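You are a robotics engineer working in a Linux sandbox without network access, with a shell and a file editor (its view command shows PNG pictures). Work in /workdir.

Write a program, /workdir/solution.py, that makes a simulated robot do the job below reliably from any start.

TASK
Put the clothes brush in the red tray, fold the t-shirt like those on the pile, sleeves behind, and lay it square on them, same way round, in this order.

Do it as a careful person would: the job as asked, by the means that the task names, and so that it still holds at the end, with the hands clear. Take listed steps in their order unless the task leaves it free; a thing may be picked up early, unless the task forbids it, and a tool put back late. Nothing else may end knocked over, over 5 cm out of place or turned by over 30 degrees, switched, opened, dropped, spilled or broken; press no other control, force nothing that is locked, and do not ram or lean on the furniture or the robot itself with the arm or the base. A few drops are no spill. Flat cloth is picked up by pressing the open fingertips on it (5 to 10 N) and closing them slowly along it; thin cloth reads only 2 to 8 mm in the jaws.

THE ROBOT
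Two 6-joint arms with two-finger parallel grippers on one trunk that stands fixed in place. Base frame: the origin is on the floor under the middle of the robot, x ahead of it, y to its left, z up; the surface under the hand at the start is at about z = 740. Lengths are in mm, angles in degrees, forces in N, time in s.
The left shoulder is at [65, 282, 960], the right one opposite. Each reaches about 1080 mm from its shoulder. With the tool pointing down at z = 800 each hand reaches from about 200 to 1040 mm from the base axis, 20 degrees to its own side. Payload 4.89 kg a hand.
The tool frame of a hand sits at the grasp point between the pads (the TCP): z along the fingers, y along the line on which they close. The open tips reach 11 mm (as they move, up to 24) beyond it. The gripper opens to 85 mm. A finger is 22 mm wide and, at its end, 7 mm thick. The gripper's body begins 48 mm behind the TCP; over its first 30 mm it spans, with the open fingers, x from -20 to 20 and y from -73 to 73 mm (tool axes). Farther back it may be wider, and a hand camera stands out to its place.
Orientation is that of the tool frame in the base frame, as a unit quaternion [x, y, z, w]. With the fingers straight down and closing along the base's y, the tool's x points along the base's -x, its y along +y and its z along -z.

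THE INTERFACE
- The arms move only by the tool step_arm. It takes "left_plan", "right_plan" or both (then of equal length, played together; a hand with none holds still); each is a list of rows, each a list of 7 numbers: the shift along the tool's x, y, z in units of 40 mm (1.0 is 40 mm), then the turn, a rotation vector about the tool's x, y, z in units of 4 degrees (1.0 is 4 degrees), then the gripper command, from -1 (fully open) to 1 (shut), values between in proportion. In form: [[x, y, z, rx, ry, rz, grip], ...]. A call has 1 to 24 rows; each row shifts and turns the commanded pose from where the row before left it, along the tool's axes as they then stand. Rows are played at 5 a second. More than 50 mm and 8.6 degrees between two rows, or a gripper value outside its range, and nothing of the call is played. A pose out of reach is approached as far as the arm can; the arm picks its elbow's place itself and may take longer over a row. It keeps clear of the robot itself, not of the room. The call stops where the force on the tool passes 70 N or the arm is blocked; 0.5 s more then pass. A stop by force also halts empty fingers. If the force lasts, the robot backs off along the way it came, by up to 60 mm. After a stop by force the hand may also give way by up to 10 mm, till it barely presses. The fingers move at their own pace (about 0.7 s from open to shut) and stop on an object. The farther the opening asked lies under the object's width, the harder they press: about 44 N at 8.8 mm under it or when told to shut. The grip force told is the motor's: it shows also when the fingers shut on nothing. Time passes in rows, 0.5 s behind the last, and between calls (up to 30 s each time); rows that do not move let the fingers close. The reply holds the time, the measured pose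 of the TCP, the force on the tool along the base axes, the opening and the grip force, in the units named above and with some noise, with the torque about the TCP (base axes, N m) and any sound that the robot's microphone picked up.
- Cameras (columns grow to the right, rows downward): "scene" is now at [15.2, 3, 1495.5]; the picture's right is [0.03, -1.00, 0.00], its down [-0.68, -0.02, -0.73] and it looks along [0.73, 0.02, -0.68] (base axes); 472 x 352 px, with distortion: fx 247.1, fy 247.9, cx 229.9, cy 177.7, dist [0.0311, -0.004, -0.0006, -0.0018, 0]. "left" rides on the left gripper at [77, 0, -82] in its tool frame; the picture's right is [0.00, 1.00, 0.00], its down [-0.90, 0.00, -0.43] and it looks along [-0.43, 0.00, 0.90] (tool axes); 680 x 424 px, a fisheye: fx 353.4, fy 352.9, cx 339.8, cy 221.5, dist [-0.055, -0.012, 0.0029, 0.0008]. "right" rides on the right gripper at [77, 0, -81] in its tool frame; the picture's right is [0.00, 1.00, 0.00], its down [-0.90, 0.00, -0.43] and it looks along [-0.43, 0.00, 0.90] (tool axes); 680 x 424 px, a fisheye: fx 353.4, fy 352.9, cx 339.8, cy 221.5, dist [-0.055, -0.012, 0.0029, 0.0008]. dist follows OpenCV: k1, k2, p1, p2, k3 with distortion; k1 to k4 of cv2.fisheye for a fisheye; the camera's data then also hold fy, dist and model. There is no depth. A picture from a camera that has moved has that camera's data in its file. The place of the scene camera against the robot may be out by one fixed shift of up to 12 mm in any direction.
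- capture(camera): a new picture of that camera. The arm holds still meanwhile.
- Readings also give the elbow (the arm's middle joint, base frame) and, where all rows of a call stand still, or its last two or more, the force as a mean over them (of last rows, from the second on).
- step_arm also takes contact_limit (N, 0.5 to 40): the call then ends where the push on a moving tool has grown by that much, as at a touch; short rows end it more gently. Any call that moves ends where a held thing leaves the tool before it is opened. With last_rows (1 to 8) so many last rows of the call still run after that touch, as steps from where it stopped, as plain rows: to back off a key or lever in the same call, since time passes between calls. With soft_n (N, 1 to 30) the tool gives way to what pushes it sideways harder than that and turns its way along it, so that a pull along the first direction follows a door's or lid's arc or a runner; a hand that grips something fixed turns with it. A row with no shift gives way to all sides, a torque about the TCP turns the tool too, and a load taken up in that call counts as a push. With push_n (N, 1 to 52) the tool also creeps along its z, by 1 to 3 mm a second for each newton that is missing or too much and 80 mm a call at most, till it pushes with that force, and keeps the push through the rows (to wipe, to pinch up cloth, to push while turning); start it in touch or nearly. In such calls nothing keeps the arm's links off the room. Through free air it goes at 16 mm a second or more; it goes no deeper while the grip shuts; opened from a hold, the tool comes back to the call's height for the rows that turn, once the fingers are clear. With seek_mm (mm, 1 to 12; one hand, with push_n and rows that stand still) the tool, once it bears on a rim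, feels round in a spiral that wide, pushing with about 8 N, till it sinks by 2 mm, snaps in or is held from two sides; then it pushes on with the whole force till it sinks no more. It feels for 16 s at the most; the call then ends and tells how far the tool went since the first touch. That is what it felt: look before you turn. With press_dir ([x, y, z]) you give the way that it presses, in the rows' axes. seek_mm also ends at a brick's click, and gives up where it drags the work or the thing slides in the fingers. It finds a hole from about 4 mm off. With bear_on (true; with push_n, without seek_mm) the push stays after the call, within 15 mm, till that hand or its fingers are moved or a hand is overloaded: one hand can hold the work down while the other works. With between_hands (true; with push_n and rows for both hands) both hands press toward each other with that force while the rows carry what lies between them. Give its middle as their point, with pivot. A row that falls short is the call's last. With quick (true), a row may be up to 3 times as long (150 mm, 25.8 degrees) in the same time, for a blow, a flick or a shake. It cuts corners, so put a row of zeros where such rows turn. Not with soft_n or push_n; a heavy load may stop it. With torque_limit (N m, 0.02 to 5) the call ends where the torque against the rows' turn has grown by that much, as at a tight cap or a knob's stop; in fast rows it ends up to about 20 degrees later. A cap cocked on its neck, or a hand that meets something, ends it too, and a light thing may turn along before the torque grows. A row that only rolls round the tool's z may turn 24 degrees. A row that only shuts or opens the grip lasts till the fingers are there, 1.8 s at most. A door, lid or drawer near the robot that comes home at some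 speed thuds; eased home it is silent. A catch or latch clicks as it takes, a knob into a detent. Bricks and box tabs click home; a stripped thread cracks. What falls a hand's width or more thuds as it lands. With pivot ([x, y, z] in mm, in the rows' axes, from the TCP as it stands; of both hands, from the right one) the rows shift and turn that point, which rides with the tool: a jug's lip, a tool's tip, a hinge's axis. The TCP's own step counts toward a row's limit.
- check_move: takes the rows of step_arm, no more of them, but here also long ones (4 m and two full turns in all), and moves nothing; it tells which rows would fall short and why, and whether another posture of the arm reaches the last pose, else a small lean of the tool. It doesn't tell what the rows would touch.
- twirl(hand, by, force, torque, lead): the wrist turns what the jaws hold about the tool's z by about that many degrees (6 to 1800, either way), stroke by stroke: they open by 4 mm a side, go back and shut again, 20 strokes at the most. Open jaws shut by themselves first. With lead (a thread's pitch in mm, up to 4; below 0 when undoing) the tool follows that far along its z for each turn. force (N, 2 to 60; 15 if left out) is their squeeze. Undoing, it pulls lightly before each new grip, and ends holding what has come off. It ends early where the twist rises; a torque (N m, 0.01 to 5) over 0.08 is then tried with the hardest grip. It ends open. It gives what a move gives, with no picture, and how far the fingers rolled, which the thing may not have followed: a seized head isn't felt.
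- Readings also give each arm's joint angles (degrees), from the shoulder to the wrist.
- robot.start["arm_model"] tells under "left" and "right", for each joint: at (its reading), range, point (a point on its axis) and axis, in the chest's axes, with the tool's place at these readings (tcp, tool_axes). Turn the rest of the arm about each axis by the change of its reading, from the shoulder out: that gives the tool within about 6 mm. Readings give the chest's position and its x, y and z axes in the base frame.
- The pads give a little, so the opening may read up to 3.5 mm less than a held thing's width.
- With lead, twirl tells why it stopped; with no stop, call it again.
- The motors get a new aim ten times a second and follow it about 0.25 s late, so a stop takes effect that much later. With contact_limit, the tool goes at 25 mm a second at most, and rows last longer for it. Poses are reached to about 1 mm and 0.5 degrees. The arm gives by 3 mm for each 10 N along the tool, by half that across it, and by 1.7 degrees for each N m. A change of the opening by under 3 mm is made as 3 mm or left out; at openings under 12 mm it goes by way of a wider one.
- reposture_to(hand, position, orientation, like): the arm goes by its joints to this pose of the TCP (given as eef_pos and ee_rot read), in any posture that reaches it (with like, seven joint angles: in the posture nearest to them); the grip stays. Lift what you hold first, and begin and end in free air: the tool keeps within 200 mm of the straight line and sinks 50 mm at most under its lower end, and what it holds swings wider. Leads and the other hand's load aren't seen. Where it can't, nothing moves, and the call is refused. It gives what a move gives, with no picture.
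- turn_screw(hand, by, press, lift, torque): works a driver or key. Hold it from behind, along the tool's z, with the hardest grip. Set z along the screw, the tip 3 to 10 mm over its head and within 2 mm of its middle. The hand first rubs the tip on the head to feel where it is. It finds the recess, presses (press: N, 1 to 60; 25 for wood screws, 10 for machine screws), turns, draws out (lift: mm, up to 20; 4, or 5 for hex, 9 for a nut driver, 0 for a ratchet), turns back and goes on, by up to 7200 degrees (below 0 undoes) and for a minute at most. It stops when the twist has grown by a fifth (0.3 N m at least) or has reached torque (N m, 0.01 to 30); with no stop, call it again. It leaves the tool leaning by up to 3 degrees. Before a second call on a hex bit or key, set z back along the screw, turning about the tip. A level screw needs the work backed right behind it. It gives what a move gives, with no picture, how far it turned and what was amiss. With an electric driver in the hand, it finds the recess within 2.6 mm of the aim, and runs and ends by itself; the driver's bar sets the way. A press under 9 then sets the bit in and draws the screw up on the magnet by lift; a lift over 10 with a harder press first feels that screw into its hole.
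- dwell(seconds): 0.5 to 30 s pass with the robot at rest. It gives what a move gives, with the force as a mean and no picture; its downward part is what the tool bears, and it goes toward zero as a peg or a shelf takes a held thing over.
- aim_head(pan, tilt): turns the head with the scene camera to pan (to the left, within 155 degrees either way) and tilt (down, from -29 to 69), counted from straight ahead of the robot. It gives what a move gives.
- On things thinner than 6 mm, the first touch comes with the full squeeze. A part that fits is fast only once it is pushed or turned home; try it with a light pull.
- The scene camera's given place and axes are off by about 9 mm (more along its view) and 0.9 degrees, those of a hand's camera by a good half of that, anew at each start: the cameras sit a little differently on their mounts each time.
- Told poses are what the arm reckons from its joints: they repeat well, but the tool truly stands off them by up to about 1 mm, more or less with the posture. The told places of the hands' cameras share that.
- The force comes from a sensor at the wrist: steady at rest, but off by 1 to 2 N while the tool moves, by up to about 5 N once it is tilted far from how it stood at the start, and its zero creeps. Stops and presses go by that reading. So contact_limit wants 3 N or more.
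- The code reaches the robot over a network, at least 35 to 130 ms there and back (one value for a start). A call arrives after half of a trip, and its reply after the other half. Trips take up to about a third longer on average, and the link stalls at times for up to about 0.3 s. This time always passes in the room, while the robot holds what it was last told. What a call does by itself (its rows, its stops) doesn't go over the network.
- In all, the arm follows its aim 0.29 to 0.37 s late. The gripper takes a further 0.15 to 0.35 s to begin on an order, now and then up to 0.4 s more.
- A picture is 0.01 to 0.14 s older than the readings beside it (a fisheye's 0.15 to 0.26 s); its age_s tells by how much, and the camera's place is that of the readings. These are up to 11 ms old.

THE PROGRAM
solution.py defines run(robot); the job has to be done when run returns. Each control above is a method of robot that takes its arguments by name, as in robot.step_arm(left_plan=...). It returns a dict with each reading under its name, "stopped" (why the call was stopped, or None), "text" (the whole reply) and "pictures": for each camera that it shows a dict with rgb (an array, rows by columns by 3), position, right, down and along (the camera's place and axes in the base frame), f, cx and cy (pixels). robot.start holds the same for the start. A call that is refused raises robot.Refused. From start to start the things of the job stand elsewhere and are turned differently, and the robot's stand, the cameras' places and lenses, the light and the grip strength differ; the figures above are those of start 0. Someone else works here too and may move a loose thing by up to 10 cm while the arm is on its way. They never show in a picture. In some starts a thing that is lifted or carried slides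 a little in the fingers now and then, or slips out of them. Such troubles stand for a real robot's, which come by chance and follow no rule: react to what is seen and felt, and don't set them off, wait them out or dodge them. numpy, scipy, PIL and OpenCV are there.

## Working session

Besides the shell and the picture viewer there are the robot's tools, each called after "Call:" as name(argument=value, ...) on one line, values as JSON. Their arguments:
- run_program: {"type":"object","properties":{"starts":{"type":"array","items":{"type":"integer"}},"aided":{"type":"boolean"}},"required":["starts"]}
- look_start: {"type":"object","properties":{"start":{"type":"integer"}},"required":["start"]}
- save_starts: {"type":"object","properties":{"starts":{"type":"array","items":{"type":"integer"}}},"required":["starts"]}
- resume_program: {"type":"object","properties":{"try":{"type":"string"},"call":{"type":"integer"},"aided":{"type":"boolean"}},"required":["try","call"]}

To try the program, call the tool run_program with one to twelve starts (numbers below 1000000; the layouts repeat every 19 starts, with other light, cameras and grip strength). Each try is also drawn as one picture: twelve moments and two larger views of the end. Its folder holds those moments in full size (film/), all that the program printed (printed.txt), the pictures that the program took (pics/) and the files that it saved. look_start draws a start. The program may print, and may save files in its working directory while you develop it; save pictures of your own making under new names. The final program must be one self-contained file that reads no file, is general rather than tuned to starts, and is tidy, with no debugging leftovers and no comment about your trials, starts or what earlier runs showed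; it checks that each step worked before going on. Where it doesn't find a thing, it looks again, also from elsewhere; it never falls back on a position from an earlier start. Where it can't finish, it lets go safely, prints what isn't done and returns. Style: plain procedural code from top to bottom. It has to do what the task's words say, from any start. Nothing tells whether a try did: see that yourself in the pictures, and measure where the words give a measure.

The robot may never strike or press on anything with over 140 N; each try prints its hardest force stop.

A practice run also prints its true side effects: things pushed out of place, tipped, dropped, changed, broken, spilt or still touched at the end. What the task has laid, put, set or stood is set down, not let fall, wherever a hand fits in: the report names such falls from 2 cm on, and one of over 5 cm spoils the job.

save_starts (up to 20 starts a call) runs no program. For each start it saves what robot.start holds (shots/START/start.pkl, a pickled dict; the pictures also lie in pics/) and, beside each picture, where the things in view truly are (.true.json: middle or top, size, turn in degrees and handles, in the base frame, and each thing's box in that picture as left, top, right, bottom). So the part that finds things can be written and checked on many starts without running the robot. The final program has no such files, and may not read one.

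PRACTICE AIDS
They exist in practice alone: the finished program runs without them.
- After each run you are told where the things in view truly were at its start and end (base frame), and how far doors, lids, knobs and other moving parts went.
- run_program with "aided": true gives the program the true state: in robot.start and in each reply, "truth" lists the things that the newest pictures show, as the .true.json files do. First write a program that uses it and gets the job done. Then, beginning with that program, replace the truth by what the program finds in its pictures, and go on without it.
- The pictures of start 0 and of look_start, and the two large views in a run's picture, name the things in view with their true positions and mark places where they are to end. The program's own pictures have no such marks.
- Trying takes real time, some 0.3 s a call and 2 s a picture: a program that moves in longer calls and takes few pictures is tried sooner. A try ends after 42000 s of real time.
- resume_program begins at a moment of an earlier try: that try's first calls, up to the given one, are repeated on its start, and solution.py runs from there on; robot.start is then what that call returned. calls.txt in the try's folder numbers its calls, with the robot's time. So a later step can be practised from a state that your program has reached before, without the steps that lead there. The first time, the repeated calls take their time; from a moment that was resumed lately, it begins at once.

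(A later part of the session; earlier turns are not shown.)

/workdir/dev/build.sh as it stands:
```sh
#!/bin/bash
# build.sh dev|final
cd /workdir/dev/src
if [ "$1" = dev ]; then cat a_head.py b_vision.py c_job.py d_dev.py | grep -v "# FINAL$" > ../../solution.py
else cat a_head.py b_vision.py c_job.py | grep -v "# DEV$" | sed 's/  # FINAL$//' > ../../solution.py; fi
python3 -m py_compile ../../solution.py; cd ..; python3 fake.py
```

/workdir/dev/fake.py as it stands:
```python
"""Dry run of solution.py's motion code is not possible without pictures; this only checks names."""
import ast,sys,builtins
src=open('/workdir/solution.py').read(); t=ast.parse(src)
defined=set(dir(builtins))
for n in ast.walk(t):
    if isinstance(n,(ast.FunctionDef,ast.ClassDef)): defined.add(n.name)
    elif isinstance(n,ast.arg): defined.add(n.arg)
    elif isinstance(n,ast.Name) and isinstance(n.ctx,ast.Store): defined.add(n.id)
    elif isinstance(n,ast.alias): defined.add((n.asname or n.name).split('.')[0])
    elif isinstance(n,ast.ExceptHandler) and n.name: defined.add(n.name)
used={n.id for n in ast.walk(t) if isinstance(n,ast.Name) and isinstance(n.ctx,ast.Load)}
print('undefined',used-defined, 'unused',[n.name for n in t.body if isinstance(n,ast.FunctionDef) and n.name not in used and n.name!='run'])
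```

```bash
cd /workdir/dev; sed -n 1,330p src/c_job.py
```

```text
# ---------------------------------------------------------------- the brush, the tray and the pile

def survey():
    """Find the things, and calibrate the hands' cameras on the brush and the tray."""
    S["pile"] = search("pile", pile_in, "right", (850, -370))
    for attempt in range(2):
        S["brush"], level = search("brush", brush_in, "right", S["pile"])
        shape = {**BRUSH, **{k: BRUSH[k] + level - PILE_TOP for k in ("top", "foot")}}
        if calibrate("right", brown, shape, S["brush"]):
            break
    see_pile()
    for attempt in range(2):
        S["tray"] = search("tray", tray_in, "left", (800, 430))[0]
        if calibrate("left", red, TRAY, S["tray"]):
            break
    see_tray()


def grip_brush(h, pose, level):
    """Grip the brush across its back; returns how high the hand is over what the brush lies on."""
    p = vec(*pose[:2], level + 25)
    go({h: (*within(h, p + 80 * Z, tool(square(pose[2])), heading(pose[2] + 90)), gap(72))}, {h: (p + 32 * Z,), "mm": 35})
    go({h: (p,)}, contact_limit=8)
    go({h: (None, None, gap(24)), "rows": 1})
    if not 26 < opening(h) < 50:
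        raise Trouble("the brush isn't in the hand")
    return pos(h)[2] - level


def pass_brush(under):
    """Carry the brush low over the table from the right hand's side to the left hand's."""
    p, low = pos("right"), TABLE + under + 22
    go({"right": (p + 18 * Z,), "mm": 18},
       {"right": (vec(672, p[1], p[2] + 18), tool(75)), "mm": 50},
       {"right": (vec(672, max(p[1], -140), low), tool(90)), "mm": 50},
       {"right": (vec(675, 120, low), tool(60)), "mm": 60},
       {"right": (vec(690, 200, low), tool(30)), "mm": 50})
    lower_to_touch("right", TABLE + under)
    let_go("right", 70)


def set_brush_in(tray):
    """Set the brush down in the tray or, if it meets the tray's rim, back where it lay."""
    p = pos("left")
    go({"left": (p + 55 * Z,), "mm": 30}, {"left": (world(tray, 0, 6, p[2] + 55), tool(square(tray[2]))), "mm": 50})
    lower_to_touch("left", p[2] + 4)
    if pos("left")[2] > p[2] + 26:
        go({"left": (pos("left") + 45 * Z,), "mm": 30}, {"left": (vec(*p[:2], pos("left")[2] + 45),), "mm": 50})
        lower_to_touch("left", p[2])
    let_go("left", 52, 60)


def brush_to_tray():
    spot = S["brush"]
    for attempt in range(10):
        h = "left" if spot[1] > 50 else "right"
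        brush, level = search("brush", brush_in, h, spot, 280)
        h = "left" if brush[1] > 50 else "right"
        log("  brush", brush.round(), level, truths("clothes brush"))  # DEV
        go(rest(OTHER[h]))
        try:
            if level == TABLE and off_pile(brush) < 55:
                drag(h, vec(*brush[:2], TABLE + 38), square(brush[2]), SHUT, 45 * unit(vec(*(brush - S["pile"])[:2], 0)), 6)
            elif h == "right":
                pass_brush(grip_brush(h, brush, level))
            else:
                grip_brush(h, brush, level)
                set_brush_in(S["tray"])
        except Trouble as trouble:
            print(f"Looking for the brush again: {trouble}.")
            let_go(h, 72)
        spot = S["brush"] = pos(h)
        if h == "left" and see_tray():
            return
        if h == "right" and spot[1] > 50:
            go(rest("right"))
    raise Trouble("the brush can't be brought into the tray")


def move_tray(goal):
    """Slide the tray by one of its long walls. Its place is where it is first taken hold of."""
    for wall in (-52, 52) * 3:
        tray = S["tray"]
        try:
            go({"left": (world(tray, 0, wall, 840), tool(tray[2]), gap(32))}, {"left": (world(tray, 0, wall, 803),), "mm": 30})
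            go({"left": (world(tray, 0, wall, 783),)}, contact_limit=8)
            go({"left": (None, None, SHUT), "rows": 1})
            if holds("left"):
                S.setdefault("tray_home", tray)
                go({"left": (world(goal, 0, wall, 785), tool(goal[2])), "mm": 50})
        except Trouble as trouble:
            print(f"Looking for the tray again: {trouble}.")
        let_go("left", 32)
        S["tray"] = pos("left")
        see_tray()
        if np.linalg.norm((S["tray"] - goal)[:2]) < 20 and abs(square(S["tray"][2] - goal[2])) < 20:
            return
    raise Trouble("the tray can't be moved")


def return_tray():
    if "tray_home" in S:
        go(rest("right"))
        see_tray()
        move_tray(S["tray_home"])
        del S["tray_home"]


def slide_pile(goal):
    """Press the open fingertips on the bare pile and slide it to the goal."""
    for attempt in range(5):
        pose = S["pile"]
        if np.linalg.norm(goal - pose[:2]) < 16:
            return
        drag("right", world(pose, 15, 0, PILE["top"]), pose[2], OPEN, vec(*(goal - pose[:2]), 0), 14)
        S["pile"] = vec(*goal, pose[2])
        see_pile()
    raise Trouble("the pile can't be moved")


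def fetch_pile(shirt):
    """Bring the pile beside the shirt, where both hands reach all of it."""
    go(rest("left"))
    pose = see_pile()
    S.setdefault("pile_home", pose)
    clear = [y for y in range(-200, -310, -5) if outside_of(shirt, vec(725, y, pose[2]), PILE["half"]).min() > 14]
    slide_pile(vec(725, max(clear, default=-310)))


def push_pile(way, half, length):
    """Push the pile with the tips of the open fingers, so low that they don't ride up on its lowest shirt."""
    d, R = heading(way), tool(way, 8)
    p = vec(*S["pile"][:2], TABLE + 4) - (half + 10) * d - 11 * R[:, 2]
    go({"right": (p - 35 * d + 130 * Z, R, OPEN)}, {"right": (p - 35 * d + 20 * Z,), "mm": 40}, {"right": (p - 25 * d,), "mm": 12})
    go({"right": (p + length * d, R), "mm": 16})
    say("pushed")  # DEV
    go({"right": (p + (length - 30) * d + 4 * Z,), "mm": 30}, {"right": (p + (length - 40) * d + 130 * Z,)})
    S["pile"] = S["pile"] + length * d


def return_pile():
    """Push the pile back to its place along its own axes, without touching the shirt on top."""
    if "pile_home" not in S:
        return
    for attempt in range(6):
        a, b = local(S["pile_home"], S["pile"])
        if np.hypot(a, b) < 18 + 4 * attempt:
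            del S["pile_home"]
            return
        try:
            if abs(b) > 10:
                push_pile(S["pile"][2] + 90 * np.sign(b), 143, abs(b))
            if a > 10:
                push_pile(S["pile"][2], 186, a + 5)
        except Trouble as trouble:
            print(f"Looking at the pile again: {trouble}.")
            let_go("right", 85)
        see_pile()
    raise Trouble("the pile can't be pushed back")


# ---------------------------------------------------------------- handling cloth

def pinch_axes(h, p, az, tilt=0.0):
    return within(h, p + 58 * Z, tool(az, tilt), heading(az + 90))[1]


def pinch(spots):
    """Press the fingertips on the cloth and close them along it; returns whether all hands hold it.

    spots gives for each hand a point, the azimuth of the ridge to raise, and perhaps a tilt.
    """
    poses = {}
    for h, (p, *lean) in spots.items():
        R = pinch_axes(h, p, *lean)
        poses[h] = (p - 21 * R[:, 2] + (8 + 11 * np.hypot(R[0, 2], R[1, 2])) * Z, R)
    log("  pinch", {h: (p.round(), round(az)) for h, (p, az, *_) in spots.items()})  # DEV
    go({h: (p + 50 * Z, R, gap(50)) for h, (p, R) in poses.items()}, {**poses, "mm": 30})
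    grips = [gap(50)] * 2 + np.linspace(gap(50), SHUT, 4).tolist()
    step({h: [[0, 0, 0, 0, 0, 0, grip] for grip in grips] for h in spots}, push_n=7)
    say("pinched")  # DEV
    return all(holds(h) for h in spots)


def unpinch(*hands):
    go({**{h: (pos(h) + 5 * Z, None, gap(50)) for h in hands}, "rows": 3}, {h: (pos(h) + 60 * Z,) for h in hands})


def carry(h, x, y, z):
    """A pose for a hand that holds cloth, with the pinched ridge pointing at the other hand."""
    return within(h, vec(x, y, z), tool(-90 * SIDE[h]))


def holding(h, p, R):
    """The pose that puts the shut fingertips at p."""
    R = within(h, p - 24 * R[:, 2], R)[1]
    return p - 24 * R[:, 2], R


def stretch(width, x, y, z, mm=100, skew=0):
    """A frame with both hands carrying the cloth this far apart."""
    return {**{h: carry(h, x + skew * SIDE[h], y + 0.5 * width * SIDE[h], z) for h in HANDS}, "mm": mm}


def tighten(most):
    """Move the hands apart till the cloth between them pulls."""
    way = unit(pos("left") - pos("right"))
    go({**{h: (pos(h) + 0.5 * most * SIDE[h] * way,) for h in HANDS}, "mm": 5}, contact_limit=3)
    say(f"taut {span():.0f}")  # DEV


def lay_down(*hands):
    """Frames in which hands that are low over the table let go of the cloth and rise clear of it."""
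    low = {h: vec(*pos(h)[:2], np.clip(TABLE + 60, pos(h)[2] - 50, pos(h)[2])) for h in hands}
    return {**{h: (low[h], None, OPEN) for h in hands}, "rows": 3}, {h: (pos(h) + 100 * Z - 40 * X,) for h in hands}


def withdraw(h):
    """Frames that raise a hand clear of the things and draw it over to its own side, under the other arm."""
    p = vec(*pos(h)[:2], max(pos(h)[2], 900))
    return {h: (p,)}, {h: (vec(p[0], SIDE[h] * max(SIDE[h] * p[1], 100), p[2]),)}


def free_hands():
    """Leave the cloth in one hand at most and take the empty hands out of the way; returns the hand that holds it."""
    step({h: [[0, 0, 0, 0, 0, 0, S["grip"][h]]] * 3 for h in HANDS})
    holder = "right" if holds("right") else "left" if holds("left") else None
    for h in HANDS:
        if h == holder:
            go(*withdraw(h))
        else:
            go({h: (None, None, gap(50)), "rows": 3}, *withdraw(h), rest(h))
    return holder


def heap(h):
    """Let the shirt down in the middle of the table from the hand that holds it."""
    halfway = 0.5 * (pos(h) + vec(720, 140, 0))
    go({h: carry(h, *halfway[:2], max(pos(h)[2], 1150))}, {h: carry(h, 720, 140, 1570)}, {h: (), "rows": 3},
       {h: carry(h, 770, 120, 1450)}, {h: carry(h, 900, 80, 850)})
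    go(*lay_down(h), rest(h))


def pick_up():
    """Pinch the shirt wherever it lies; if it isn't on the table it is on the pile. Returns the hand."""
    for attempt in range(3):
        try:
            spot, h = search("shirt", shirt_in, "right", (780, 0))
        except Trouble:
            spot, h = world(S["pile"], 0, 0, STACK_TOP), "right"
        go(rest(OTHER[h]), {h: hover(h, spot)})
        if pinch({h: (spot, azimuth(spot - arm_base(h)))}):
            return h
        unpinch(h)
    raise Trouble("the shirt can't be picked up")


def start_over():
    """Bring the shirt back to the middle of the table and the pile back to its place."""
    heap(free_hands() or pick_up())
    pose = see_pile()
    slide_pile(S.get("pile_home", pose)[:2])


# ---------------------------------------------------------------- opening the shirt out

def take_tip(h, az, pic=None):
    """Pinch the tip of the shirt that points away from the azimuth az. The hand already hovers near it."""
    for attempt in range(4):
        G, shirt, unseen = shirt_map(look(h) if attempt or pic is None else pic)
        tr("tip")  # DEV
        P = G[shirt & can_pinch(h, G)]
        if len(P) < 150:
            go({h: hover(h, pos(h), az, 430)})
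            continue
        tip = farthest(P, -heading(az))
        if attempt < 2 and np.linalg.norm(G[unseen] - tip, axis=1).min() < 12:
            go({h: hover(h, tip - 50 * heading(az), az, 300)})
            continue
        inward = unit(P[np.linalg.norm(P - tip, axis=1) < 60].mean(0) - tip)
        if pinch({h: (tip + 24 * inward - 4 * Z, az + np.clip(wrap(azimuth(inward) - az), -40, 40))}):
            return
        go({h: (pos(h) + 30 * Z, None, gap(40))}, {h: hover(h, tip, az)})
    raise Trouble("the shirt's tip can't be pinched")


def take_tail():
    """Hang the shirt from the right hand, draw it out over the table, and pinch its far end with the left."""
    p, y = pos("right"), 140
    go({"right": carry("right", 0.5 * (p[0] + 720), 0.7 * p[1] + 0.3 * y, 1150), "mm": 120},
       {"right": carry("right", 720, y, 1570), **rest("left")})
    length = np.clip(1.13 * (1570 - lowest_tip(740, y)[2]), 300, 780)
    tr(f"hang {length:.0f}")  # DEV
    go({"right": carry("right", 740, y - 15, TABLE + length + 15), "mm": 130},
       {"right": carry("right", 755, y - 0.6 * length, TABLE + 0.6 * length)},
       {"right": carry("right", 760, y - length - 40, 890), "left": hover("left", vec(750, y - 50), -90)})
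    take_tip("left", -90)


def lay_from_both():
    """Hang the shirt between the hands and lay it down away from the robot; returns the hand nearer to its lowest tip."""
    width, y = span(), 200.0
    go(stretch(width - 40, 720, 0.3 * (pos("left") + pos("right"))[1], 1000), stretch(width, 660, y, 1380), wait())
    tip = lowest_tip(670, y)
    drop = np.clip(1402 - tip[2], 300, 620)
    tr(f"diagonal {width:.0f} {drop:.0f} {tip[1] - y:.0f}")  # DEV
    go(stretch(width, 665, y, TABLE + drop + 10), stretch(width, 990, y, TABLE + max(drop - 290, 130), 70),
       stretch(width - 10, 990, y, TABLE + 130, 70))
    return "left" if tip[1] > y + 20 else "right"


def take_sleeves(az):
    """Pass the shirt's tips between the hands till it lies on its face and each hand holds a sleeve.

    The first tip is the one that points away from the azimuth az. The tip that hangs lowest from a sleeve is a corner
    of the hem, and the other way round. Between these two the free sleeve hangs lowest, nearer to the hem's corner.
    """
    go(rest("left") | {"right": hover("right", vec(800, 0), az, 330)})
    for turn in range(8):
        take_tip("right", 0 if turn else az)
        take_tail()
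        h = lay_from_both()
        if span() > 610:
            go(*lay_down(h), {h: hover(h, vec(750, 170), 0, 350), "mm": 130}, wait())
            pic = look(h)
            tr("laid " + h)  # DEV
            sleeve = match(pic, SLEEVES[h], 0, 21, 3.8)
            if sleeve is not None and abs(sleeve[2]) < 13.5 and not shows_print(pic, sleeve, h):
                take_tip(h, sleeve[2] - 25 * SIDE[h], pic)
                return
```

```bash
cd /workdir/dev; sed -n 330,600p src/c_job.py; cat src/d_dev.py
```

```text
                return
            go(*lay_down(OTHER[h]), rest("left"))
        else:
            go(*lay_down(*HANDS), rest("left"))
        go({"right": hover("right", vec(750, 90), 0, 330), "mm": 130}, wait())
    raise Trouble("the shirt doesn't open out")


def lay_flat():
    """Hang the shirt by its sleeves and draw it up over the table's front edge, face up, till its hem is on the table."""
    width = span()
    go(stretch(width - 30, 820, FLAT_Y, 1000), stretch(width - 10, 650, FLAT_Y, 1340))
    tighten(max(770 - width, 20))
    width = span() - 10
    look("scene"); tr("sleeves")  # DEV
    if not 610 < width < 745:
        raise Trouble("the shirt doesn't hang by its sleeves")
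    path = ((560, 580, 45), (555, 440, 45), (985, 190, 55), (1028, 100, 40))
    go(*[stretch(width, x, FLAT_Y, TABLE + height, mm, skew=10) for x, height, mm in path])
    for attempt in range(3):
        P = silhouette(ground(TABLE, GRID))
        short = {h: HEM_X - P[SIDE[h] * (P[:, 1] - P[:, 1].mean()) > 0, 0].min() for h in HANDS}
        tr(f"hem {short['left']:.0f} {short['right']:.0f} hands {pos('left')[0]:.0f} {pos('right')[0]:.0f}")  # DEV
        if max(short.values()) < 10:
            break
        go({**{h: carry(h, *(pos(h) + np.clip(0.8 * short[h], 0, 80) * X)) for h in HANDS}, "mm": 30})
    go(*lay_down(*HANDS))


# ---------------------------------------------------------------- folding

def take_cross_fold():
    """Pinch the two side seams where the cross fold is to be; returns how far the hands are turned toward each other."""
    go({**{h: hover(h, vec(720, FLAT_Y + 200 * SIDE[h]), 0, 300) for h in HANDS}, "mm": 130}, wait())
    corners = {h: match(look(h), HEM_CORNERS[h], 0, 24, 3.0) for h in HANDS}
    tr("flat")  # DEV
    if any(corner is None or corner[0] < EDGE - 16 for corner in corners.values()):
        raise Trouble("a corner of the hem isn't seen on the table")
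    spots = {h: on_cloth(corners[h], HEM_TO_FOLD, -16 * SIDE[h]) for h in HANDS}
    line = spots["left"] - spots["right"]
    if not 400 < np.linalg.norm(line) < 470:
        raise Trouble("the shirt doesn't lie open")
    for slant in (60, 50, 40, 30, 20):
        turns = {h: azimuth(line) - 90 - slant * SIDE[h] for h in HANDS}
        if all(-pinch_axes(h, spots[h], turns[h])[2, 2] > np.cos(np.radians(29)) for h in HANDS):
            if not pinch({h: (spots[h], turns[h]) for h in HANDS}):
                raise Trouble("the side seams aren't in the hands")
            return slant
    raise Trouble("the side seams lie too far away")


def fold_across(slant):
    """Lift the shirt by its cross fold and lay it down toward the robot, with the hem under the chest."""
    def at(pose, a, height, mm):
        tips = {h: world(pose, a, SIDE[h] * width / 2, TABLE + height) for h in HANDS}
        return {**{h: holding(h, tips[h], tool(pose[2] - slant * SIDE[h])) for h in HANDS}, "mm": mm}

    line = fingertips("left") - fingertips("right")
    width = np.linalg.norm(line) - 8
    lying = vec(*(fingertips("right") + line / 2)[:2], azimuth(line) - 90)
    go(at(lying, -20, 200, 70), at(HALF_FOLD, 360, LENGTH + 70, 70))
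    tighten(60)
    width = np.linalg.norm(fingertips("left") - fingertips("right")) - 8
    look("scene"); tr("across")  # DEV
    path = ((425, LENGTH + 5, 30), (405, 315, 25), (300, 300, 30), (0, 12, 40))
    go(*[at(HALF_FOLD, *point) for point in path])
    back = -heading(HALF_FOLD[2])
    go({**{h: (pos(h) + 8 * back, None, gap(50)) for h in HANDS}, "rows": 3},
       {**{h: (pos(h) + 20 * back + 70 * Z,) for h in HANDS}, "mm": 35},
       rest("right") | {"left": hover("left", world(HALF_FOLD, 150, -40), 0, 400)}, wait())


def measure_half():
    """The points that the half-folded shirt covers and both ends of its right fold line; None if the fold is off."""
    pic = look("left")
    tr("half")  # DEV
    chest = print_pose(pic, TABLE + 8, on_pile=False)
    if chest is None:
        raise Trouble("the print isn't seen on top")
    G, shirt, _ = shirt_map(pic, TABLE + 8)
    P = G[shirt]
    right, left = (edge_along(P, world(chest, 0, b, TABLE + 8), -heading(chest[2])) for b in (FOLD_LINE, -FOLD_LINE))
    skew = wrap(azimuth(left - right) - 90 - chest[2])
    chest[2] += skew / 2
    length = DOTS_TO_COLLAR - local((left + right) / 2, chest)[0]
    hem_out = local(P, chest)[:, 0].max() - DOTS_TO_COLLAR
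    log("  half: chest", local(chest, HALF_FOLD).round(), (chest[2] - HALF_FOLD[2]).round(1), "skew", skew.round(1), "length", length.round(), "extent", local(P, chest).min(0).round(), local(P, chest).max(0).round())  # DEV
    if abs(length - LENGTH) > 12 or abs(skew) > 6 or hem_out > 10:
        print(f"The cross fold is off: {length:.0f} mm long, {skew:.0f} degrees askew, hem {hem_out:.0f} mm out.")
        return None
    ends = {"left": world(chest, local(right, chest)[0] + 22, FOLD_LINE), "right": world(chest, DOTS_TO_COLLAR - 90, FOLD_LINE)}
    return P, ends


def fold_in_half():
    """Open the shirt out and fold it across; if the fold is off, begin again at the sleeve on the right."""
    for az in (0, 90, 90):
        stage("take_sleeves")  # DEV
        take_sleeves(az)
        stage("lay_flat")  # DEV
        lay_flat()
        stage("cross fold")  # DEV
        fold_across(take_cross_fold())
        half = measure_half()
        if half is not None:
            return half
        give_up_early(0)  # DEV
    raise Trouble("the cross fold doesn't come out right")


def take_fold_line(ends):
    """Pinch all layers at both ends of the right fold line: the left hand at the cross fold, the right by the shoulder."""
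    az = azimuth(ends["right"] - ends["left"])
    go({"left": (ends["left"] + vec(-60, 80, 200), tool(az, 22), gap(50)),
        "right": (*within("right", ends["right"] + vec(0, -60, 200), tool(az)), gap(50))})
    spots = {"left": (ends["left"], az, 22), "right": (ends["right"], az)}
    hands = HANDS
    for attempt in range(3):
        pinch({h: spots[h] for h in hands})
        hands = [h for h in HANDS if opening(h) < 4.2]
        if not hands:
            return
        unpinch(*hands)
    raise Trouble("not all layers are in the hands")


def fold_sides():
    """Lay the shirt's left side on the pile face down, turn back over it, and set the right fold on the pile's edge."""
    def at(pose, b, z, mm):
        axes = {"left": tool(pose[2], 10), "right": rot(heading(pose[2]), 15) @ tool(pose[2])}
        return {**{h: holding(h, world(pose, middle - SIDE[h] * length / 2, b - 3 * SIDE[h], z), axes[h]) for h in HANDS}, "mm": mm}

    pile, middle = S["pile"], -27
    line = fingertips("right") - fingertips("left")
    length = np.linalg.norm(line) - 5
    lying = vec(*(fingertips("left") + line / 2 - middle * unit(line))[:2], azimuth(line))
    go(at(lying, 10, TABLE + 150, 50), at(lying, -40, TABLE + 420, 70), at(vec(750, -50, -10), 0, PILE_TOP + 550, 70))
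    tighten(50)
    length = np.linalg.norm(fingertips("left") - fingertips("right")) - 11
    look("scene"); tr("line")  # DEV
    go(at(pile, -76, PILE_TOP + 545, 40), wait(4))
    for path in (((-72, 499, 20), (78, 372, 40), (194, 253, 30)), ((13 - WIDTH / 2, 12, 35),)):
        go(*[at(pile, b, PILE_TOP + height, mm) for b, height, mm in path])
    out = heading(pile[2] - 90)
    go({**{h: (pos(h) + 14 * out, None, gap(40)) for h in HANDS}, "rows": 3},
       {**{h: (pos(h) + 20 * out + 70 * Z,) for h in HANDS}, "mm": 35}, {"right": (pos("right") + 260 * Z,)})
    go(*withdraw("left"), rest("left"))


def press_flat():
    """Pat the folded shirt down with the open fingertips, row by row, which sets its folds."""
    pile = S["pile"]
    for i, b in enumerate((118, 66, 6, -58, -118)):
        frames = []
        for a in (-135, -25, 85)[::(-1) ** i]:
            above, on = ((world(pile, a, b, PILE_TOP + height), tool(pile[2] + 90), gap(50)) for height in (80, 29))
            frames += [{"right": above}, {"right": on, "rows": 2}, {"right": on, "rows": 2}, {"right": above, "rows": 2}]
        go(*frames)


def check_stack():
    """Measure the folded shirt against the pile under it."""
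    pile = S["pile"]
    pic = view("right", pile[:2] - (70, 0))
    tr("stack")  # DEV
    chest = print_pose(pic, STACK_TOP, on_pile=True)
    if chest is None:
        raise Trouble("the print isn't seen on top of the pile")
    a, b = np.arange(-260, 261, 2.0), np.arange(-220, 221, 2.0)
    stack = largest(sample(cloth(pic), project(pic, patch(pile, a, b, STACK_TOP))))
    A, B = np.meshgrid(a, b, indexing="ij")
    left, right = (np.where(stack, side * B, 0).max(1)[np.abs(a + 15) < 150] for side in (1, -1))
    near = np.where(stack, -A, 0).max(0)[np.abs(b) < 125]
    far = np.where(stack, A, 0).max()
    over = max(left.max() - WIDTH / 2, right.max() - WIDTH / 2, near.max() - 183, far - 180)
    bulge = max(edge.max() - np.median(edge) for edge in (left, right, near))
    shift = local(chest, pile) - (-27, 0)
    turn = wrap(chest[2] - pile[2])
    log("  stack: left", np.median(left), left.max(), "right", np.median(right), right.max(), "near", np.median(near), near.max(), "far", far, "shift", shift.round(), "turn", turn.round(1))  # DEV
    measures = f"{np.abs(shift).max():.0f} mm off centre, {turn:.0f} degrees askew, edges up to {over:.0f} mm out"
    if over > 19 or bulge > 14 or left.max() + right.max() > WIDTH + 24 or np.abs(shift).max() > 18 or abs(turn) > 6:
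        raise Trouble(f"the shirt isn't neat on the pile ({measures})")
    print(f"The shirt lies folded on the pile: {measures}.")


def fold_shirt():
    shirt, ends = fold_in_half()
    stage("fetch_pile")  # DEV
    fetch_pile(shirt)
    take_fold_line(ends)
    stage("fold_sides")  # DEV
    fold_sides()
    look("scene"); tr("unpressed")  # DEV
    press_flat()
    check_stack()


def fold_till_neat():
    for attempt in range(12):
        try:
            if attempt:
                start_over()
            fold_shirt()
            return
        except Trouble as trouble:
            print(f"The shirt isn't done yet: {trouble}.")
            say("TROUBLE"); look("scene"); tr("trouble"); give_up_early(attempt)  # DEV
        if S["reply"]["clock"] > PATIENCE:
            break
    raise Trouble("the shirt doesn't come out neat")


# ---------------------------------------------------------------- the job

def clear_hands():
    """Put down what the hands still hold, and take them out of the way."""
    holder = free_hands()
    if holder:
        heap(holder)


def check_brush():
    if not see_tray():
        brush_to_tray()


def run(robot):
    S.clear()
    S.update(robot=robot, reply=robot.start, grip={h: OPEN for h in HANDS}, mount={})
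    undone = ["the brush isn't in the tray", "the shirt isn't neatly folded on the pile"]
    try:
        survey()
        brush_to_tray()
        undone.pop(0)
        calibrate_scene()
        move_tray(TRAY_ASIDE)
        fold_till_neat()
        undone.pop(0)
    except Trouble as trouble:
        print(f"Giving up: {trouble}.")
    closing = [(clear_hands, "the hands aren't clear"), (return_pile, "the pile isn't back in its place"),
               (return_tray, "the tray isn't back in its place")]
    if not undone:
        closing.append((check_brush, "the brush isn't in the tray"))
    for action, failure in closing + closing[:1]:
        stage(action.__name__)  # DEV
        try:
            action()
        except Trouble as trouble:
            undone.append(f"{failure} ({trouble})")
    look("scene"); tr("end")  # DEV
    print("Not done: " + "; ".join(undone) + "." if undone else "Done.")


import time, builtins
T0 = time.time()
np.set_printoptions(suppress=True, linewidth=200)


def log(*a):
    with open("log.txt", "a") as f:
        f.write(" ".join(str(x) for x in a) + "\n")


def print(*a):
    log(">>", *a)
    builtins.print(*a)


def truths(name):
    return [(t["centre"], square(t["yaw"] + 90)) for t in S.get("truth") or [] if t["name"] == name]


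def say(tag):
    r = S["reply"]
    log(f"[{tag}] clock {r['clock']}", *(f"| {h[0]} {r[h+'_eef_pos']} F {r[h+'_wrist_force']} o {r[h+'_opening']}" for h in HANDS), r["stopped"] or "")


def tr(tag):
    for t in S.get("truth") or []:
        if t["name"] == "teal t-shirt":
            f = lambda k: np.round(t[k]).astype(int).tolist()
            log("  truth", tag, "H1 H2 S1 S2", f("own_corners"), "neck", f("neck"), "open", t["lies_open"], "top", t["top_z"], "corners", f("corners"))


def stage(name):
    log("STEP", name, "clock", S["reply"]["clock"], "real", round(time.time() - T0))


def give_up_early(attempt):
    if attempt >= 2 or time.time() - T0 > 3800:
        raise Trouble("dev limit")
```

```bash
cd /workdir/dev; grep -n -B14 -A3 "hold is lost" ../runs/039_start60/log.txt | cut -c1-260; echo ------; grep -n -B10 -A3 "hold is lost" ../runs/039_start101/log.txt | cut -c1-260
```

```text
80-   rows 20 quick True clock 148.4 miss 3 
81-  truth hem 72 60 hands 1038 1020 H1 H2 S1 S2 [[588, 348, 691], [591, -126, 711], [1020, -223, 812], [1044, 478, 815]] neck [964, 100, 746] open 0.67 top 842.0 corners [[591, -126, 711], [1025, -239, 828], [1051, 488, 825], [588, 348, 691]]
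82-   rows 4 quick False clock 150.7 miss 1 
83-  truth hem 0 -6 hands 1096 1068 H1 H2 S1 S2 [[622, 360, 742], [639, -126, 751], [1075, -222, 813], [1110, 478, 819]] neck [1031, 101, 746] open 0.7 top 843.0 corners [[639, -126, 751], [1076, -238, 829], [1118, 485, 823], [622, 360, 742]]
84-   rows 5 quick True clock 153.4 miss 2 
85-STEP cross fold clock 153.4 real 935
86-   rows 6 quick True clock 156.2 miss 1 
87-  match [631.1  358.83  -1.3   -0.03] rms 0.9
88-  match [ 639.01 -129.56    3.88   -0.02] rms 0.9
89-  truth flat H1 H2 S1 S2 [[629, 361, 742], [639, -126, 751], [1077, -210, 756], [1103, 436, 745]] neck [1024, 88, 746] open 0.75 top 776.0 corners [[639, -126, 751], [1109, -219, 750], [1143, 441, 746], [629, 361, 742]]
90-  pinch {'left': (array([969., 326., 740.]), -59), 'right': (array([977., -99., 740.]), 61)}
91-   rows 6 quick True clock 158.6 miss 2 
92-[pinched] clock 167.1 | l [970.4, 327.3, 766.4] F [0.5, -1.5, 6.9] o 3.2 | r [974.2, -102.7, 768.8] F [-1.2, -0.3, 7.1] o 0.9 
93-   rows 7 quick True clock 169.4 miss 4 
94:>> The shirt isn't done yet: the hold is lost.
95-[TROUBLE] clock 169.4 | l [1003.0, 405.6, 1184.2] F [-0.7, -0.8, -0.6] o 3.2 | r [970.2, -13.2, 1180.9] F [-3.3, -4.1, 6.0] o 0.0 
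96-  truth trouble H1 H2 S1 S2 [[1014, 494, 856], [856, 409, 751], [1082, 205, 757], [1061, 456, 968]] neck [1043, 324, 934] open 0.17 top 1181.0 corners [[1091, 188, 747], [1138, 378, 924], [971, 531, 833], [856, 409, 751]]
97-   rows 2 quick False clock 171.8 miss 0 
--
147-   rows 20 quick True clock 272.4 miss 2 
148-  truth hem 78 81 hands 1038 1017 H1 H2 S1 S2 [[595, 375, 690], [586, -73, 679], [1024, -242, 825], [1043, 492, 825]] neck [948, 122, 746] open 0.66 top 839.0 corners [[590, -77, 692], [1036, -239, 806], [1041, 505, 830], [581, 377, 689]]
149-   rows 4 quick False clock 274.0 miss 1 
150-  truth hem -3 -3 hands 1100 1082 H1 H2 S1 S2 [[627, 387, 742], [624, -91, 743], [1093, -241, 827], [1111, 493, 828]] neck [1027, 123, 746] open 0.72 top 840.0 corners [[624, -91, 743], [1111, -236, 813], [1108, 506, 833], [627, 387, 742]]
151-   rows 5 quick True clock 277.4 miss 2 
152-STEP cross fold clock 277.4 real 2686
153-   rows 6 quick True clock 279.3 miss 1 
154-  match [622.14 384.67   0.64  -0.03] rms 0.9
155-  match [634.48 -92.35   3.26  -0.04] rms 0.9
156-  truth flat H1 H2 S1 S2 [[624, 389, 742], [634, -94, 743], [1088, -204, 749], [1112, 496, 755]] neck [1024, 138, 746] open 0.78 top 770.0 corners [[634, -94, 743], [1127, -209, 749], [1129, 511, 755], [624, 389, 742]]
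157-  pinch {'left': (array([961., 362., 740.]), -58), 'right': (array([973., -70., 740.]), 62)}
158-   rows 6 quick True clock 281.7 miss 1 
159-[pinched] clock 290.6 | l [961.0, 362.4, 766.7] F [-0.5, 0.9, 6.9] o 4.9 | r [968.8, -75.0, 768.9] F [-1.5, -1.1, 7.3] o 4.3 
160-   rows 7 quick True clock 292.0 miss 240 stopped in row 4 (right hand): the held thing left the tool; the commanded pose is now the measured one
161:>> The shirt isn't done yet: the hold is lost.
162-[TROUBLE] clock 292.0 | l [941.8, 358.5, 962.3] F [0.1, 0.2, -1.0] o 4.9 | r [946.9, -65.9, 962.7] F [-1.7, -1.7, 2.4] o 0.0 stopped in row 4 (right hand): the held thing left the tool; the commanded pose is now the measured one
163-  truth trouble H1 H2 S1 S2 [[733, 483, 742], [675, -2, 742], [1123, -108, 749], [887, 365, 741]] neck [977, 205, 790] open 0.54 top 955.0 corners [[1146, -119, 744], [1072, 272, 744], [733, 483, 742], [675, -2, 742]]
164-   rows 2 quick False clock 294.5 miss 0 
------
159-   rows 5 quick True clock 275.6 miss 2 
160-[pinched] clock 279.3 | l [560.9, 520.9, 1080.8] F [0.7, -0.8, 0.4] o 85.2 | r [692.0, 53.5, 766.3] F [-0.6, -0.2, 5.8] o 4.0 
161-   rows 8 quick True clock 281.6 miss 5 
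162-  truth hang 780 H1 H2 S1 S2 [[755, 194, 1051], [762, 137, 820], [786, 294, 918], [735, 127, 1548]] neck [677, 153, 1236] open 0.09 top 1581.0 corners [[708, 109, 947], [897, 248, 1014], [804, 296, 918], [654, 157, 955]]
163-   rows 13 quick True clock 285.3 miss 9 
164-  truth tip H1 H2 S1 S2 [[742, -156, 750], [748, 43, 742], [783, -1, 748], [756, -701, 877]] neck [665, -354, 743] open 0.38 top 880.0 corners [[770, -701, 859], [935, -107, 749], [730, 50, 749], [756, -701, 877]]
165-  pinch {'left': (array([756.,  26., 740.]), -92)}
166-   rows 4 quick True clock 287.0 miss 2 
167-[pinched] clock 294.9 | l [757.1, 26.0, 766.2] F [1.3, -1.3, 6.8] o 5.2 | r [756.9, -674.3, 884.0] F [0.1, 0.5, -0.4] o 4.0 
168-   rows 10 quick True clock 296.6 miss 564 stopped in row 4 (left hand): the held thing left the tool; the commanded pose is now the measured one
169:>> The shirt isn't done yet: the hold is lost.
170-[TROUBLE] clock 296.6 | l [720.7, 145.1, 997.5] F [0.9, 0.1, -0.2] o 0.0 | r [719.9, -527.4, 1002.7] F [-0.5, -0.2, -1.0] o 4.0 stopped in row 4 (left hand): the held thing left the tool; the commanded pose is now the measured one
171-  truth trouble H1 H2 S1 S2 [[742, -156, 750], [752, 61, 742], [773, -3, 748], [719, -554, 996]] neck [661, -350, 742] open 0.34 top 999.0 corners [[733, -554, 978], [932, -104, 750], [756, 72, 748], [669, -487, 819]]
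172-   rows 10 quick True clock 301.4 miss 1 
```

```bash
cd /workdir/dev; ./build.sh final; grep -n "DEV\|FINAL\|log(\|say(\|tr(\|stage(\|truth\|open(" ../solution.py; wc -l ../solution.py; cp ../solution.py final_040.py; python3 -m pyflakes ../solution.py 2>&1 | head
```

```text
undefined set() unused []
403:    redness = np.log((pic["smooth"][..., 0] + 0.01) / (pic["smooth"][..., 1] + 0.01))
1246 ../solution.py
python3.13: No module named pyflakes
```

Call:
run_program(starts=[200,201,202,203,204,205])

```text
start 200: the program ran to its end; ended at 327 s after 163 calls; force stops 0; side effects: none; picture: runs/040_start200/film.png
truly, at the start (base frame, mm): clothes brush middle [892.0, -305.0, 795.0], turned -58.0 degrees; tee caddy top [798.0, 432.0, 744.0], turned -112.0 degrees; teal t-shirt middle [847.0, -29.0, 784.0], its own corners (two of the hem, then the upper outer ends) [[855.0, -122.0, 743.0], [829.0, -18.0, 742.0], [972.0, -109.0, 752.0], [788.0, -97.0, 741.0]], the middle of its top edge [879.0, 81.0, 744.0], 12% lying open; red tray middle [798.0, 432.0, 757.0], turned -112.0 degrees; folded teal t-shirt middle [908.0, -318.0, 769.0], turned -72.0 degrees; folded teal t-shirt middle [900.0, -315.0, 750.0], turned -74.0 degrees
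truly, at the end (base frame, mm): clothes brush middle [803.0, 448.0, 760.0], turned -111.0 degrees; tee caddy top [799.0, 434.0, 744.0], turned -111.0 degrees; teal t-shirt middle [891.0, -322.0, 789.0], its own corners (two of the hem, then the upper outer ends) [[1026.0, -271.0, 781.0], [1046.0, -320.0, 782.0], [912.0, -260.0, 789.0], [949.0, -350.0, 780.0]], the middle of its top edge [1059.0, -263.0, 784.0], 29% lying open; red tray middle [799.0, 434.0, 757.0], turned -111.0 degrees
The shirt lies folded on the pile: 2 mm off centre, 1 degrees askew, edges up to 4 mm out.
Done.

start 201: the program ran to its end; ended at 282 s after 149 calls; force stops 0; side effects: none; picture: runs/040_start201/film.png
truly, at the start (base frame, mm): clothes brush middle [868.0, -351.0, 795.0], turned -65.0 degrees; tee caddy top [790.0, 432.0, 744.0], turned -71.0 degrees; teal t-shirt middle [893.0, -12.0, 784.0], its own corners (two of the hem, then the upper outer ends) [[885.0, 82.0, 743.0], [911.0, -23.0, 742.0], [767.0, 68.0, 752.0], [952.0, 57.0, 741.0]], the middle of its top edge [861.0, -121.0, 744.0], 12% lying open; folded teal t-shirt middle [883.0, -366.0, 769.0], turned -79.0 degrees; folded teal t-shirt middle [876.0, -362.0, 750.0], turned -82.0 degrees; red tray middle [790.0, 432.0, 757.0], turned -71.0 degrees
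truly, at the end (base frame, mm): clothes brush middle [787.0, 453.0, 760.0], turned -71.0 degrees; tee caddy top [792.0, 433.0, 744.0], turned -71.0 degrees; teal t-shirt middle [858.0, -366.0, 789.0], its own corners (two of the hem, then the upper outer ends) [[987.0, -315.0, 781.0], [990.0, -388.0, 781.0], [889.0, -309.0, 790.0], [925.0, -391.0, 780.0]], the middle of its top edge [1038.0, -335.0, 781.0], 30% lying open; red tray middle [792.0, 433.0, 757.0], turned -71.0 degrees
The shirt lies folded on the pile: 0 mm off centre, -1 degrees askew, edges up to 12 mm out.
Done.

start 202: the program ran to its end; ended at 308 s after 149 calls; force stops 0; side effects: none; picture: runs/040_start202/film.png
truly, at the start (base frame, mm): clothes brush middle [909.0, -356.0, 795.0], turned -61.0 degrees; tee caddy top [786.0, 422.0, 744.0], turned -99.0 degrees; teal t-shirt middle [893.0, -12.0, 784.0], its own corners (two of the hem, then the upper outer ends) [[885.0, 82.0, 743.0], [911.0, -23.0, 742.0], [767.0, 68.0, 752.0], [952.0, 57.0, 741.0]], the middle of its top edge [861.0, -121.0, 744.0], 12% lying open; face cloth middle [638.0, -803.0, 743.0], its own corners [[740.0, -681.0, 744.0], [523.0, -698.0, 743.0], [539.0, -917.0, 743.0], [756.0, -900.0, 743.0]], 100% lying open; brush cap middle [520.0, -960.0, 779.0], turned 180.0 degrees; brush cap middle [465.0, -990.0, 779.0], turned 180.0 degrees; settled polish bottle middle [520.0, -960.0, 765.0], turned 180.0 degrees; red tray middle [786.0, 422.0, 757.0], turned -99.0 degrees
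truly, at the end (base frame, mm): clothes brush middle [791.0, 447.0, 760.0], turned -99.0 degrees; tee caddy top [787.0, 418.0, 744.0], turned -98.0 degrees; teal t-shirt middle [907.0, -383.0, 790.0], its own corners (two of the hem, then the upper outer ends) [[1037.0, -355.0, 781.0], [1061.0, -414.0, 783.0], [922.0, -328.0, 795.0], [982.0, -414.0, 783.0]], the middle of its top edge [1079.0, -339.0, 781.0], 29% lying open; red tray middle [787.0, 418.0, 757.0], turned -98.0 degrees
The shirt lies folded on the pile: 5 mm off centre, -2 degrees askew, edges up to 18 mm out.
Done.

start 203: the program ran to its end; ended at 293 s after 149 calls; force stops 0; side effects: none; picture: runs/040_start203/film.png
truly, at the start (base frame, mm): clothes brush middle [856.0, -364.0, 795.0], turned -66.0 degrees; tee caddy top [831.0, 426.0, 744.0], turned -107.0 degrees; teal t-shirt middle [893.0, -12.0, 784.0], its own corners (two of the hem, then the upper outer ends) [[885.0, 82.0, 743.0], [911.0, -23.0, 742.0], [767.0, 68.0, 752.0], [952.0, 57.0, 741.0]], the middle of its top edge [861.0, -121.0, 744.0], 12% lying open; red tray middle [831.0, 426.0, 757.0], turned -107.0 degrees
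truly, at the end (base frame, mm): clothes brush middle [839.0, 449.0, 760.0], turned -106.0 degrees; tee caddy top [829.0, 425.0, 744.0], turned -107.0 degrees; teal t-shirt middle [852.0, -384.0, 790.0], its own corners (two of the hem, then the upper outer ends) [[985.0, -370.0, 781.0], [987.0, -438.0, 789.0], [903.0, -338.0, 791.0], [896.0, -403.0, 780.0]], the middle of its top edge [1031.0, -348.0, 781.0], 29% lying open; red tray middle [829.0, 425.0, 757.0], turned -107.0 degrees
The shirt lies folded on the pile: 6 mm off centre, 1 degrees askew, edges up to 4 mm out.
Done.

start 204: the program ran to its end; ended at 343 s after 173 calls; force stops 0; side effects: none; picture: runs/040_start204/film.png
truly, at the start (base frame, mm): clothes brush middle [887.0, -389.0, 795.0], turned -64.0 degrees; tee caddy top [833.0, 420.0, 744.0], turned -110.0 degrees; teal t-shirt middle [847.0, -28.0, 784.0], its own corners (two of the hem, then the upper outer ends) [[855.0, -122.0, 743.0], [829.0, -18.0, 742.0], [973.0, -109.0, 752.0], [788.0, -97.0, 741.0]], the middle of its top edge [879.0, 81.0, 744.0], 12% lying open; folded teal t-shirt middle [902.0, -403.0, 769.0], turned -77.0 degrees; folded teal t-shirt middle [894.0, -399.0, 750.0], turned -80.0 degrees; red tray middle [833.0, 420.0, 757.0], turned -110.0 degrees
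truly, at the end (base frame, mm): clothes brush middle [841.0, 448.0, 760.0], turned -108.0 degrees; tee caddy top [833.0, 420.0, 744.0], turned -110.0 degrees; teal t-shirt middle [872.0, -407.0, 788.0], its own corners (two of the hem, then the upper outer ends) [[999.0, -341.0, 781.0], [1016.0, -427.0, 781.0], [914.0, -343.0, 789.0], [929.0, -433.0, 780.0]], the middle of its top edge [1057.0, -368.0, 781.0], 31% lying open; red tray middle [833.0, 420.0, 757.0], turned -110.0 degrees
Looking for the brush again: the hold is lost.
The shirt lies folded on the pile: 3 mm off centre, 1 degrees askew, edges up to 15 mm out.
Done.

start 205: the program ran to its end; ended at 866 s after 388 calls; force stops 0; side effects: none; picture: runs/040_start205/film.png
truly, at the start (base frame, mm): clothes brush middle [945.0, -343.0, 795.0], turned -92.0 degrees; tee caddy top [806.0, 443.0, 744.0], turned -71.0 degrees; teal t-shirt middle [847.0, -29.0, 784.0], its own corners (two of the hem, then the upper outer ends) [[855.0, -122.0, 743.0], [829.0, -18.0, 742.0], [972.0, -109.0, 752.0], [788.0, -97.0, 741.0]], the middle of its top edge [879.0, 81.0, 744.0], 12% lying open
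truly, at the end (base frame, mm): clothes brush middle [809.0, 459.0, 760.0], turned -70.0 degrees; tee caddy top [807.0, 442.0, 744.0], turned -71.0 degrees; teal t-shirt middle [923.0, -353.0, 790.0], its own corners (two of the hem, then the upper outer ends) [[1025.0, -391.0, 782.0], [1047.0, -425.0, 781.0], [974.0, -319.0, 789.0], [983.0, -419.0, 780.0]], the middle of its top edge [1103.0, -413.0, 781.0], 30% lying open; red tray middle [807.0, 442.0, 757.0], turned -71.0 degrees
The shirt isn't done yet: the hold is lost.
The shirt isn't done yet: a corner of the hem isn't seen on the table.
The cross fold is off: 341 mm long, 3 degrees askew, hem -2 mm out.
The shirt isn't done yet: the hold is lost.
The shirt lies folded on the pile: 6 mm off centre, 2 degrees askew, edges up to 19 mm out.
Done.
```

```bash
cd /workdir; cmp solution.py dev/final_040.py && echo same; for s in 200 201 202 203 204 205; do echo $s; ls runs/040_start$s; ls runs/040_start$s/pics | tail -14 | tr '\n' ' '; echo; done; cat dev/last.py; cat dev/stack.py; cat dev/nt.py
```

```text
same
200
calls.txt
film
film.png
pics
printed.txt
solution.py
139_right.json 139_right.png 145_right.json 145_right.png 167_right.json 167_right.png 180_right.json 180_right.png 183_left.json 183_left.png 191_left.json 191_left.png 193_left.json 193_left.png 
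201
calls.txt
film
film.png
pics
printed.txt
solution.py
123_right.json 123_right.png 129_right.json 129_right.png 152_right.json 152_right.png 164_right.json 164_right.png 168_left.json 168_left.png 175_left.json 175_left.png 177_left.json 177_left.png 
202
calls.txt
film
film.png
pics
printed.txt
solution.py
124_right.json 124_right.png 130_right.json 130_right.png 152_right.json 152_right.png 165_right.json 165_right.png 168_left.json 168_left.png 176_left.json 176_left.png 178_left.json 178_left.png 
203
calls.txt
film
film.png
pics
printed.txt
solution.py
122_right.json 122_right.png 128_right.json 128_right.png 151_right.json 151_right.png 163_right.json 163_right.png 166_left.json 166_left.png 174_left.json 174_left.png 176_left.json 176_left.png 
204
calls.txt
film
film.png
pics
printed.txt
solution.py
150_right.json 150_right.png 156_right.json 156_right.png 178_right.json 178_right.png 190_right.json 190_right.png 193_left.json 193_left.png 201_left.json 201_left.png 203_left.json 203_left.png 
205
calls.txt
film
film.png
pics
printed.txt
solution.py
375_right.json 375_right.png 381_right.json 381_right.png 400_right.json 400_right.png 412_right.json 412_right.png 415_left.json 415_left.png 422_left.json 422_left.png 424_left.json 424_left.png 
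import sys,glob,os
from tools import *
# last.py cols scale run:from:to ...
cols=int(sys.argv[1]); sc=float(sys.argv[2]); ims=[]
for a in sys.argv[3:]:
    r,i,j=(a.split(':')+['',''])[:3]
    fs=sorted(glob.glob(f'/workdir/runs/{r}/pics/*.png'))
    for f in fs[int(i) if i else None:int(j) if j else None]:
        n=os.path.basename(f)[:-4]; im=cv2.imread(f)
        if 'scene' not in n: im=im[::-1,::-1]
        k=sc*(424/352 if 'scene' in n else 1)
        im=cv2.resize(im,None,fx=k,fy=k,interpolation=cv2.INTER_AREA)
        cv2.putText(im,r[4:]+' '+n,(3,12),0,0.45,(0,255,255),1); ims.append(im)
cv2.imwrite('/workdir/v/a.png',tile(ims,cols))
import sys
from nt import *
# stack.py run:pic[:z] ...   plan view in the pile's axes (true where logged, else as found)
ims=[]
for a in sys.argv[1:]:
    r,n,*z=a.split(':'); z=float(z[0]) if z else 798
    pic=load(f'{r}:{n}')
    lg=open(f'/workdir/runs/{r}/log.txt').read()
    piles=[eval(l[l.index('[('):]) for l in lg.split('\n') if l.startswith('  pile') and '[(' in l]
    P=min(piles[::-1],key=lambda p:np.linalg.norm(np.array(p[0][0][:2])-pic['position'][:2]-(130,0)))
    top=max(P,key=lambda t:t[0][2]); pose=vec(*top[0][:2],top[1])
    mm=0.9
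    A,B=np.meshgrid(np.arange(230,-230,-mm),np.arange(200,-200,-mm),indexing='ij')
    uv=project(pic,world(pose,A[...,None],B[...,None],z)).astype(np.float32)
    im=cv2.remap(pic['rgb'],uv[...,0],uv[...,1],cv2.INTER_CUBIC)
    px=lambda a,b:(int((200-b)/mm),int((230-a)/mm))
    cv2.rectangle(im,px(186,143),px(-186,-143),(255,255,0),1)
    cv2.rectangle(im,px(211,168),px(-211,-168),(255,0,0),1)
    cv2.rectangle(im,px(161,118),px(-161,-118),(255,0,0),1)
    cv2.line(im,px(230,0),px(150,0),(255,255,0),1)
    cv2.putText(im,f'{r} {n} z={z:.0f} cam {local(pic["position"],pose).round()}',(3,12),0,0.45,(255,255,255),1)
    ims.append(im)
save('/workdir/v/a.png',tile(ims,min(3,len(ims))))
"""Tools on top of the new source."""
import json, os, glob, builtins
for _f in ('a_head','b_vision','c_job','d_dev'):
    exec(''.join(l for l in open(f'/workdir/dev/src/{_f}.py') if not l.rstrip().endswith('# FINAL')))
print=builtins.print
def log(*a): builtins.print(*a)
S.update(mount={}, grip={h:OPEN for h in HANDS})
def prepare(d,h,o=85,mount=None):
    for k in ('position','right','down','along','dist'): d[k]=np.array(d[k],float)
    if d['model']=='fisheye':
        y=d['right']; z=unit(0.9026*d['along']-0.4305*d['down']); x=np.cross(y,z)
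        R=np.stack([x,y,z],1)
        S['reply']={h+'_eef_pos':d['position']-R@vec(77,0,-82),h+'_ee_rot':Rot.from_matrix(R).as_quat(),h+'_opening':o}
        if mount is not None:
            d['position'],T=remount(d,mount)
            for k in ('right','down','along'): d[k]=T@d[k]
    d["smooth"] = cv2.GaussianBlur(d["rgb"].astype(np.float32) / 255, (0, 0), 0.8)
    d["hsv"] = cv2.split(cv2.cvtColor(d["smooth"], cv2.COLOR_RGB2HSV))
    d["hidden"]=hidden_by(h,d) if d["model"]=="fisheye" else np.zeros(d["rgb"].shape[:2],bool)
    return d
def load(path,cal=True):
    if not os.path.exists(path) and ':' in path:
        r,n=path.split(':'); path=glob.glob(f'/workdir/runs/{r}/pics/{int(n):03d}_*.png')[0]
    path = path.replace('.png','')
    d = json.load(open(path+'.json'))
    d['rgb']=cv2.imread(path+'.png')[...,::-1].copy()
    h='left' if 'left' in os.path.basename(path) else 'right'
    o=85; m=None
    if d['model']=='fisheye':
        run=os.path.dirname(os.path.dirname(path))
        if os.path.exists(run+'/tools.txt') and '000_' not in os.path.basename(path):
            fs=[f[:-4] for f in sorted(glob.glob(run+'/pics/*.png')) if 'scene' not in f and '/000_' not in f]
            os_=[float(l.split()[1]) for l in open(run+'/tools.txt')]
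            fs=fs[len(fs)-len(os_):]
            if path in fs: o=os_[fs.index(path)]
        if cal and os.path.exists(run+'/log.txt'):
            for l in open(run+'/log.txt'):
                if l.startswith('calibrated '+h):
                    m=np.array(l[l.index('[')+1:l.index(']')].split(),float)[:6]
    return prepare(d,h,o,m)
def ortho(pic,z=740,x0=400,x1=1400,y0=-700,y1=700,mm=2.0):
    X,Y=np.meshgrid(np.arange(x1,x0,-mm),np.arange(y1,y0,-mm),indexing='ij')
    uv=project(pic,np.stack([X,Y,np.full_like(X,z)],-1)).astype(np.float32)
    return cv2.remap(pic['rgb'],uv[...,0],uv[...,1],cv2.INTER_CUBIC)
def save(path,im): cv2.imwrite(path,np.ascontiguousarray(im[...,::-1]))
def tile(ims,cols):
    h=max(i.shape[0] for i in ims); w=max(i.shape[1] for i in ims)
    ims=[np.pad(i,((0,h-i.shape[0]),(0,w-i.shape[1]),(0,0))) for i in ims]
    while len(ims)%cols: ims.append(np.zeros_like(ims[0]))
    return np.vstack([np.hstack(ims[r:r+cols]) for r in range(0,len(ims),cols)])
```

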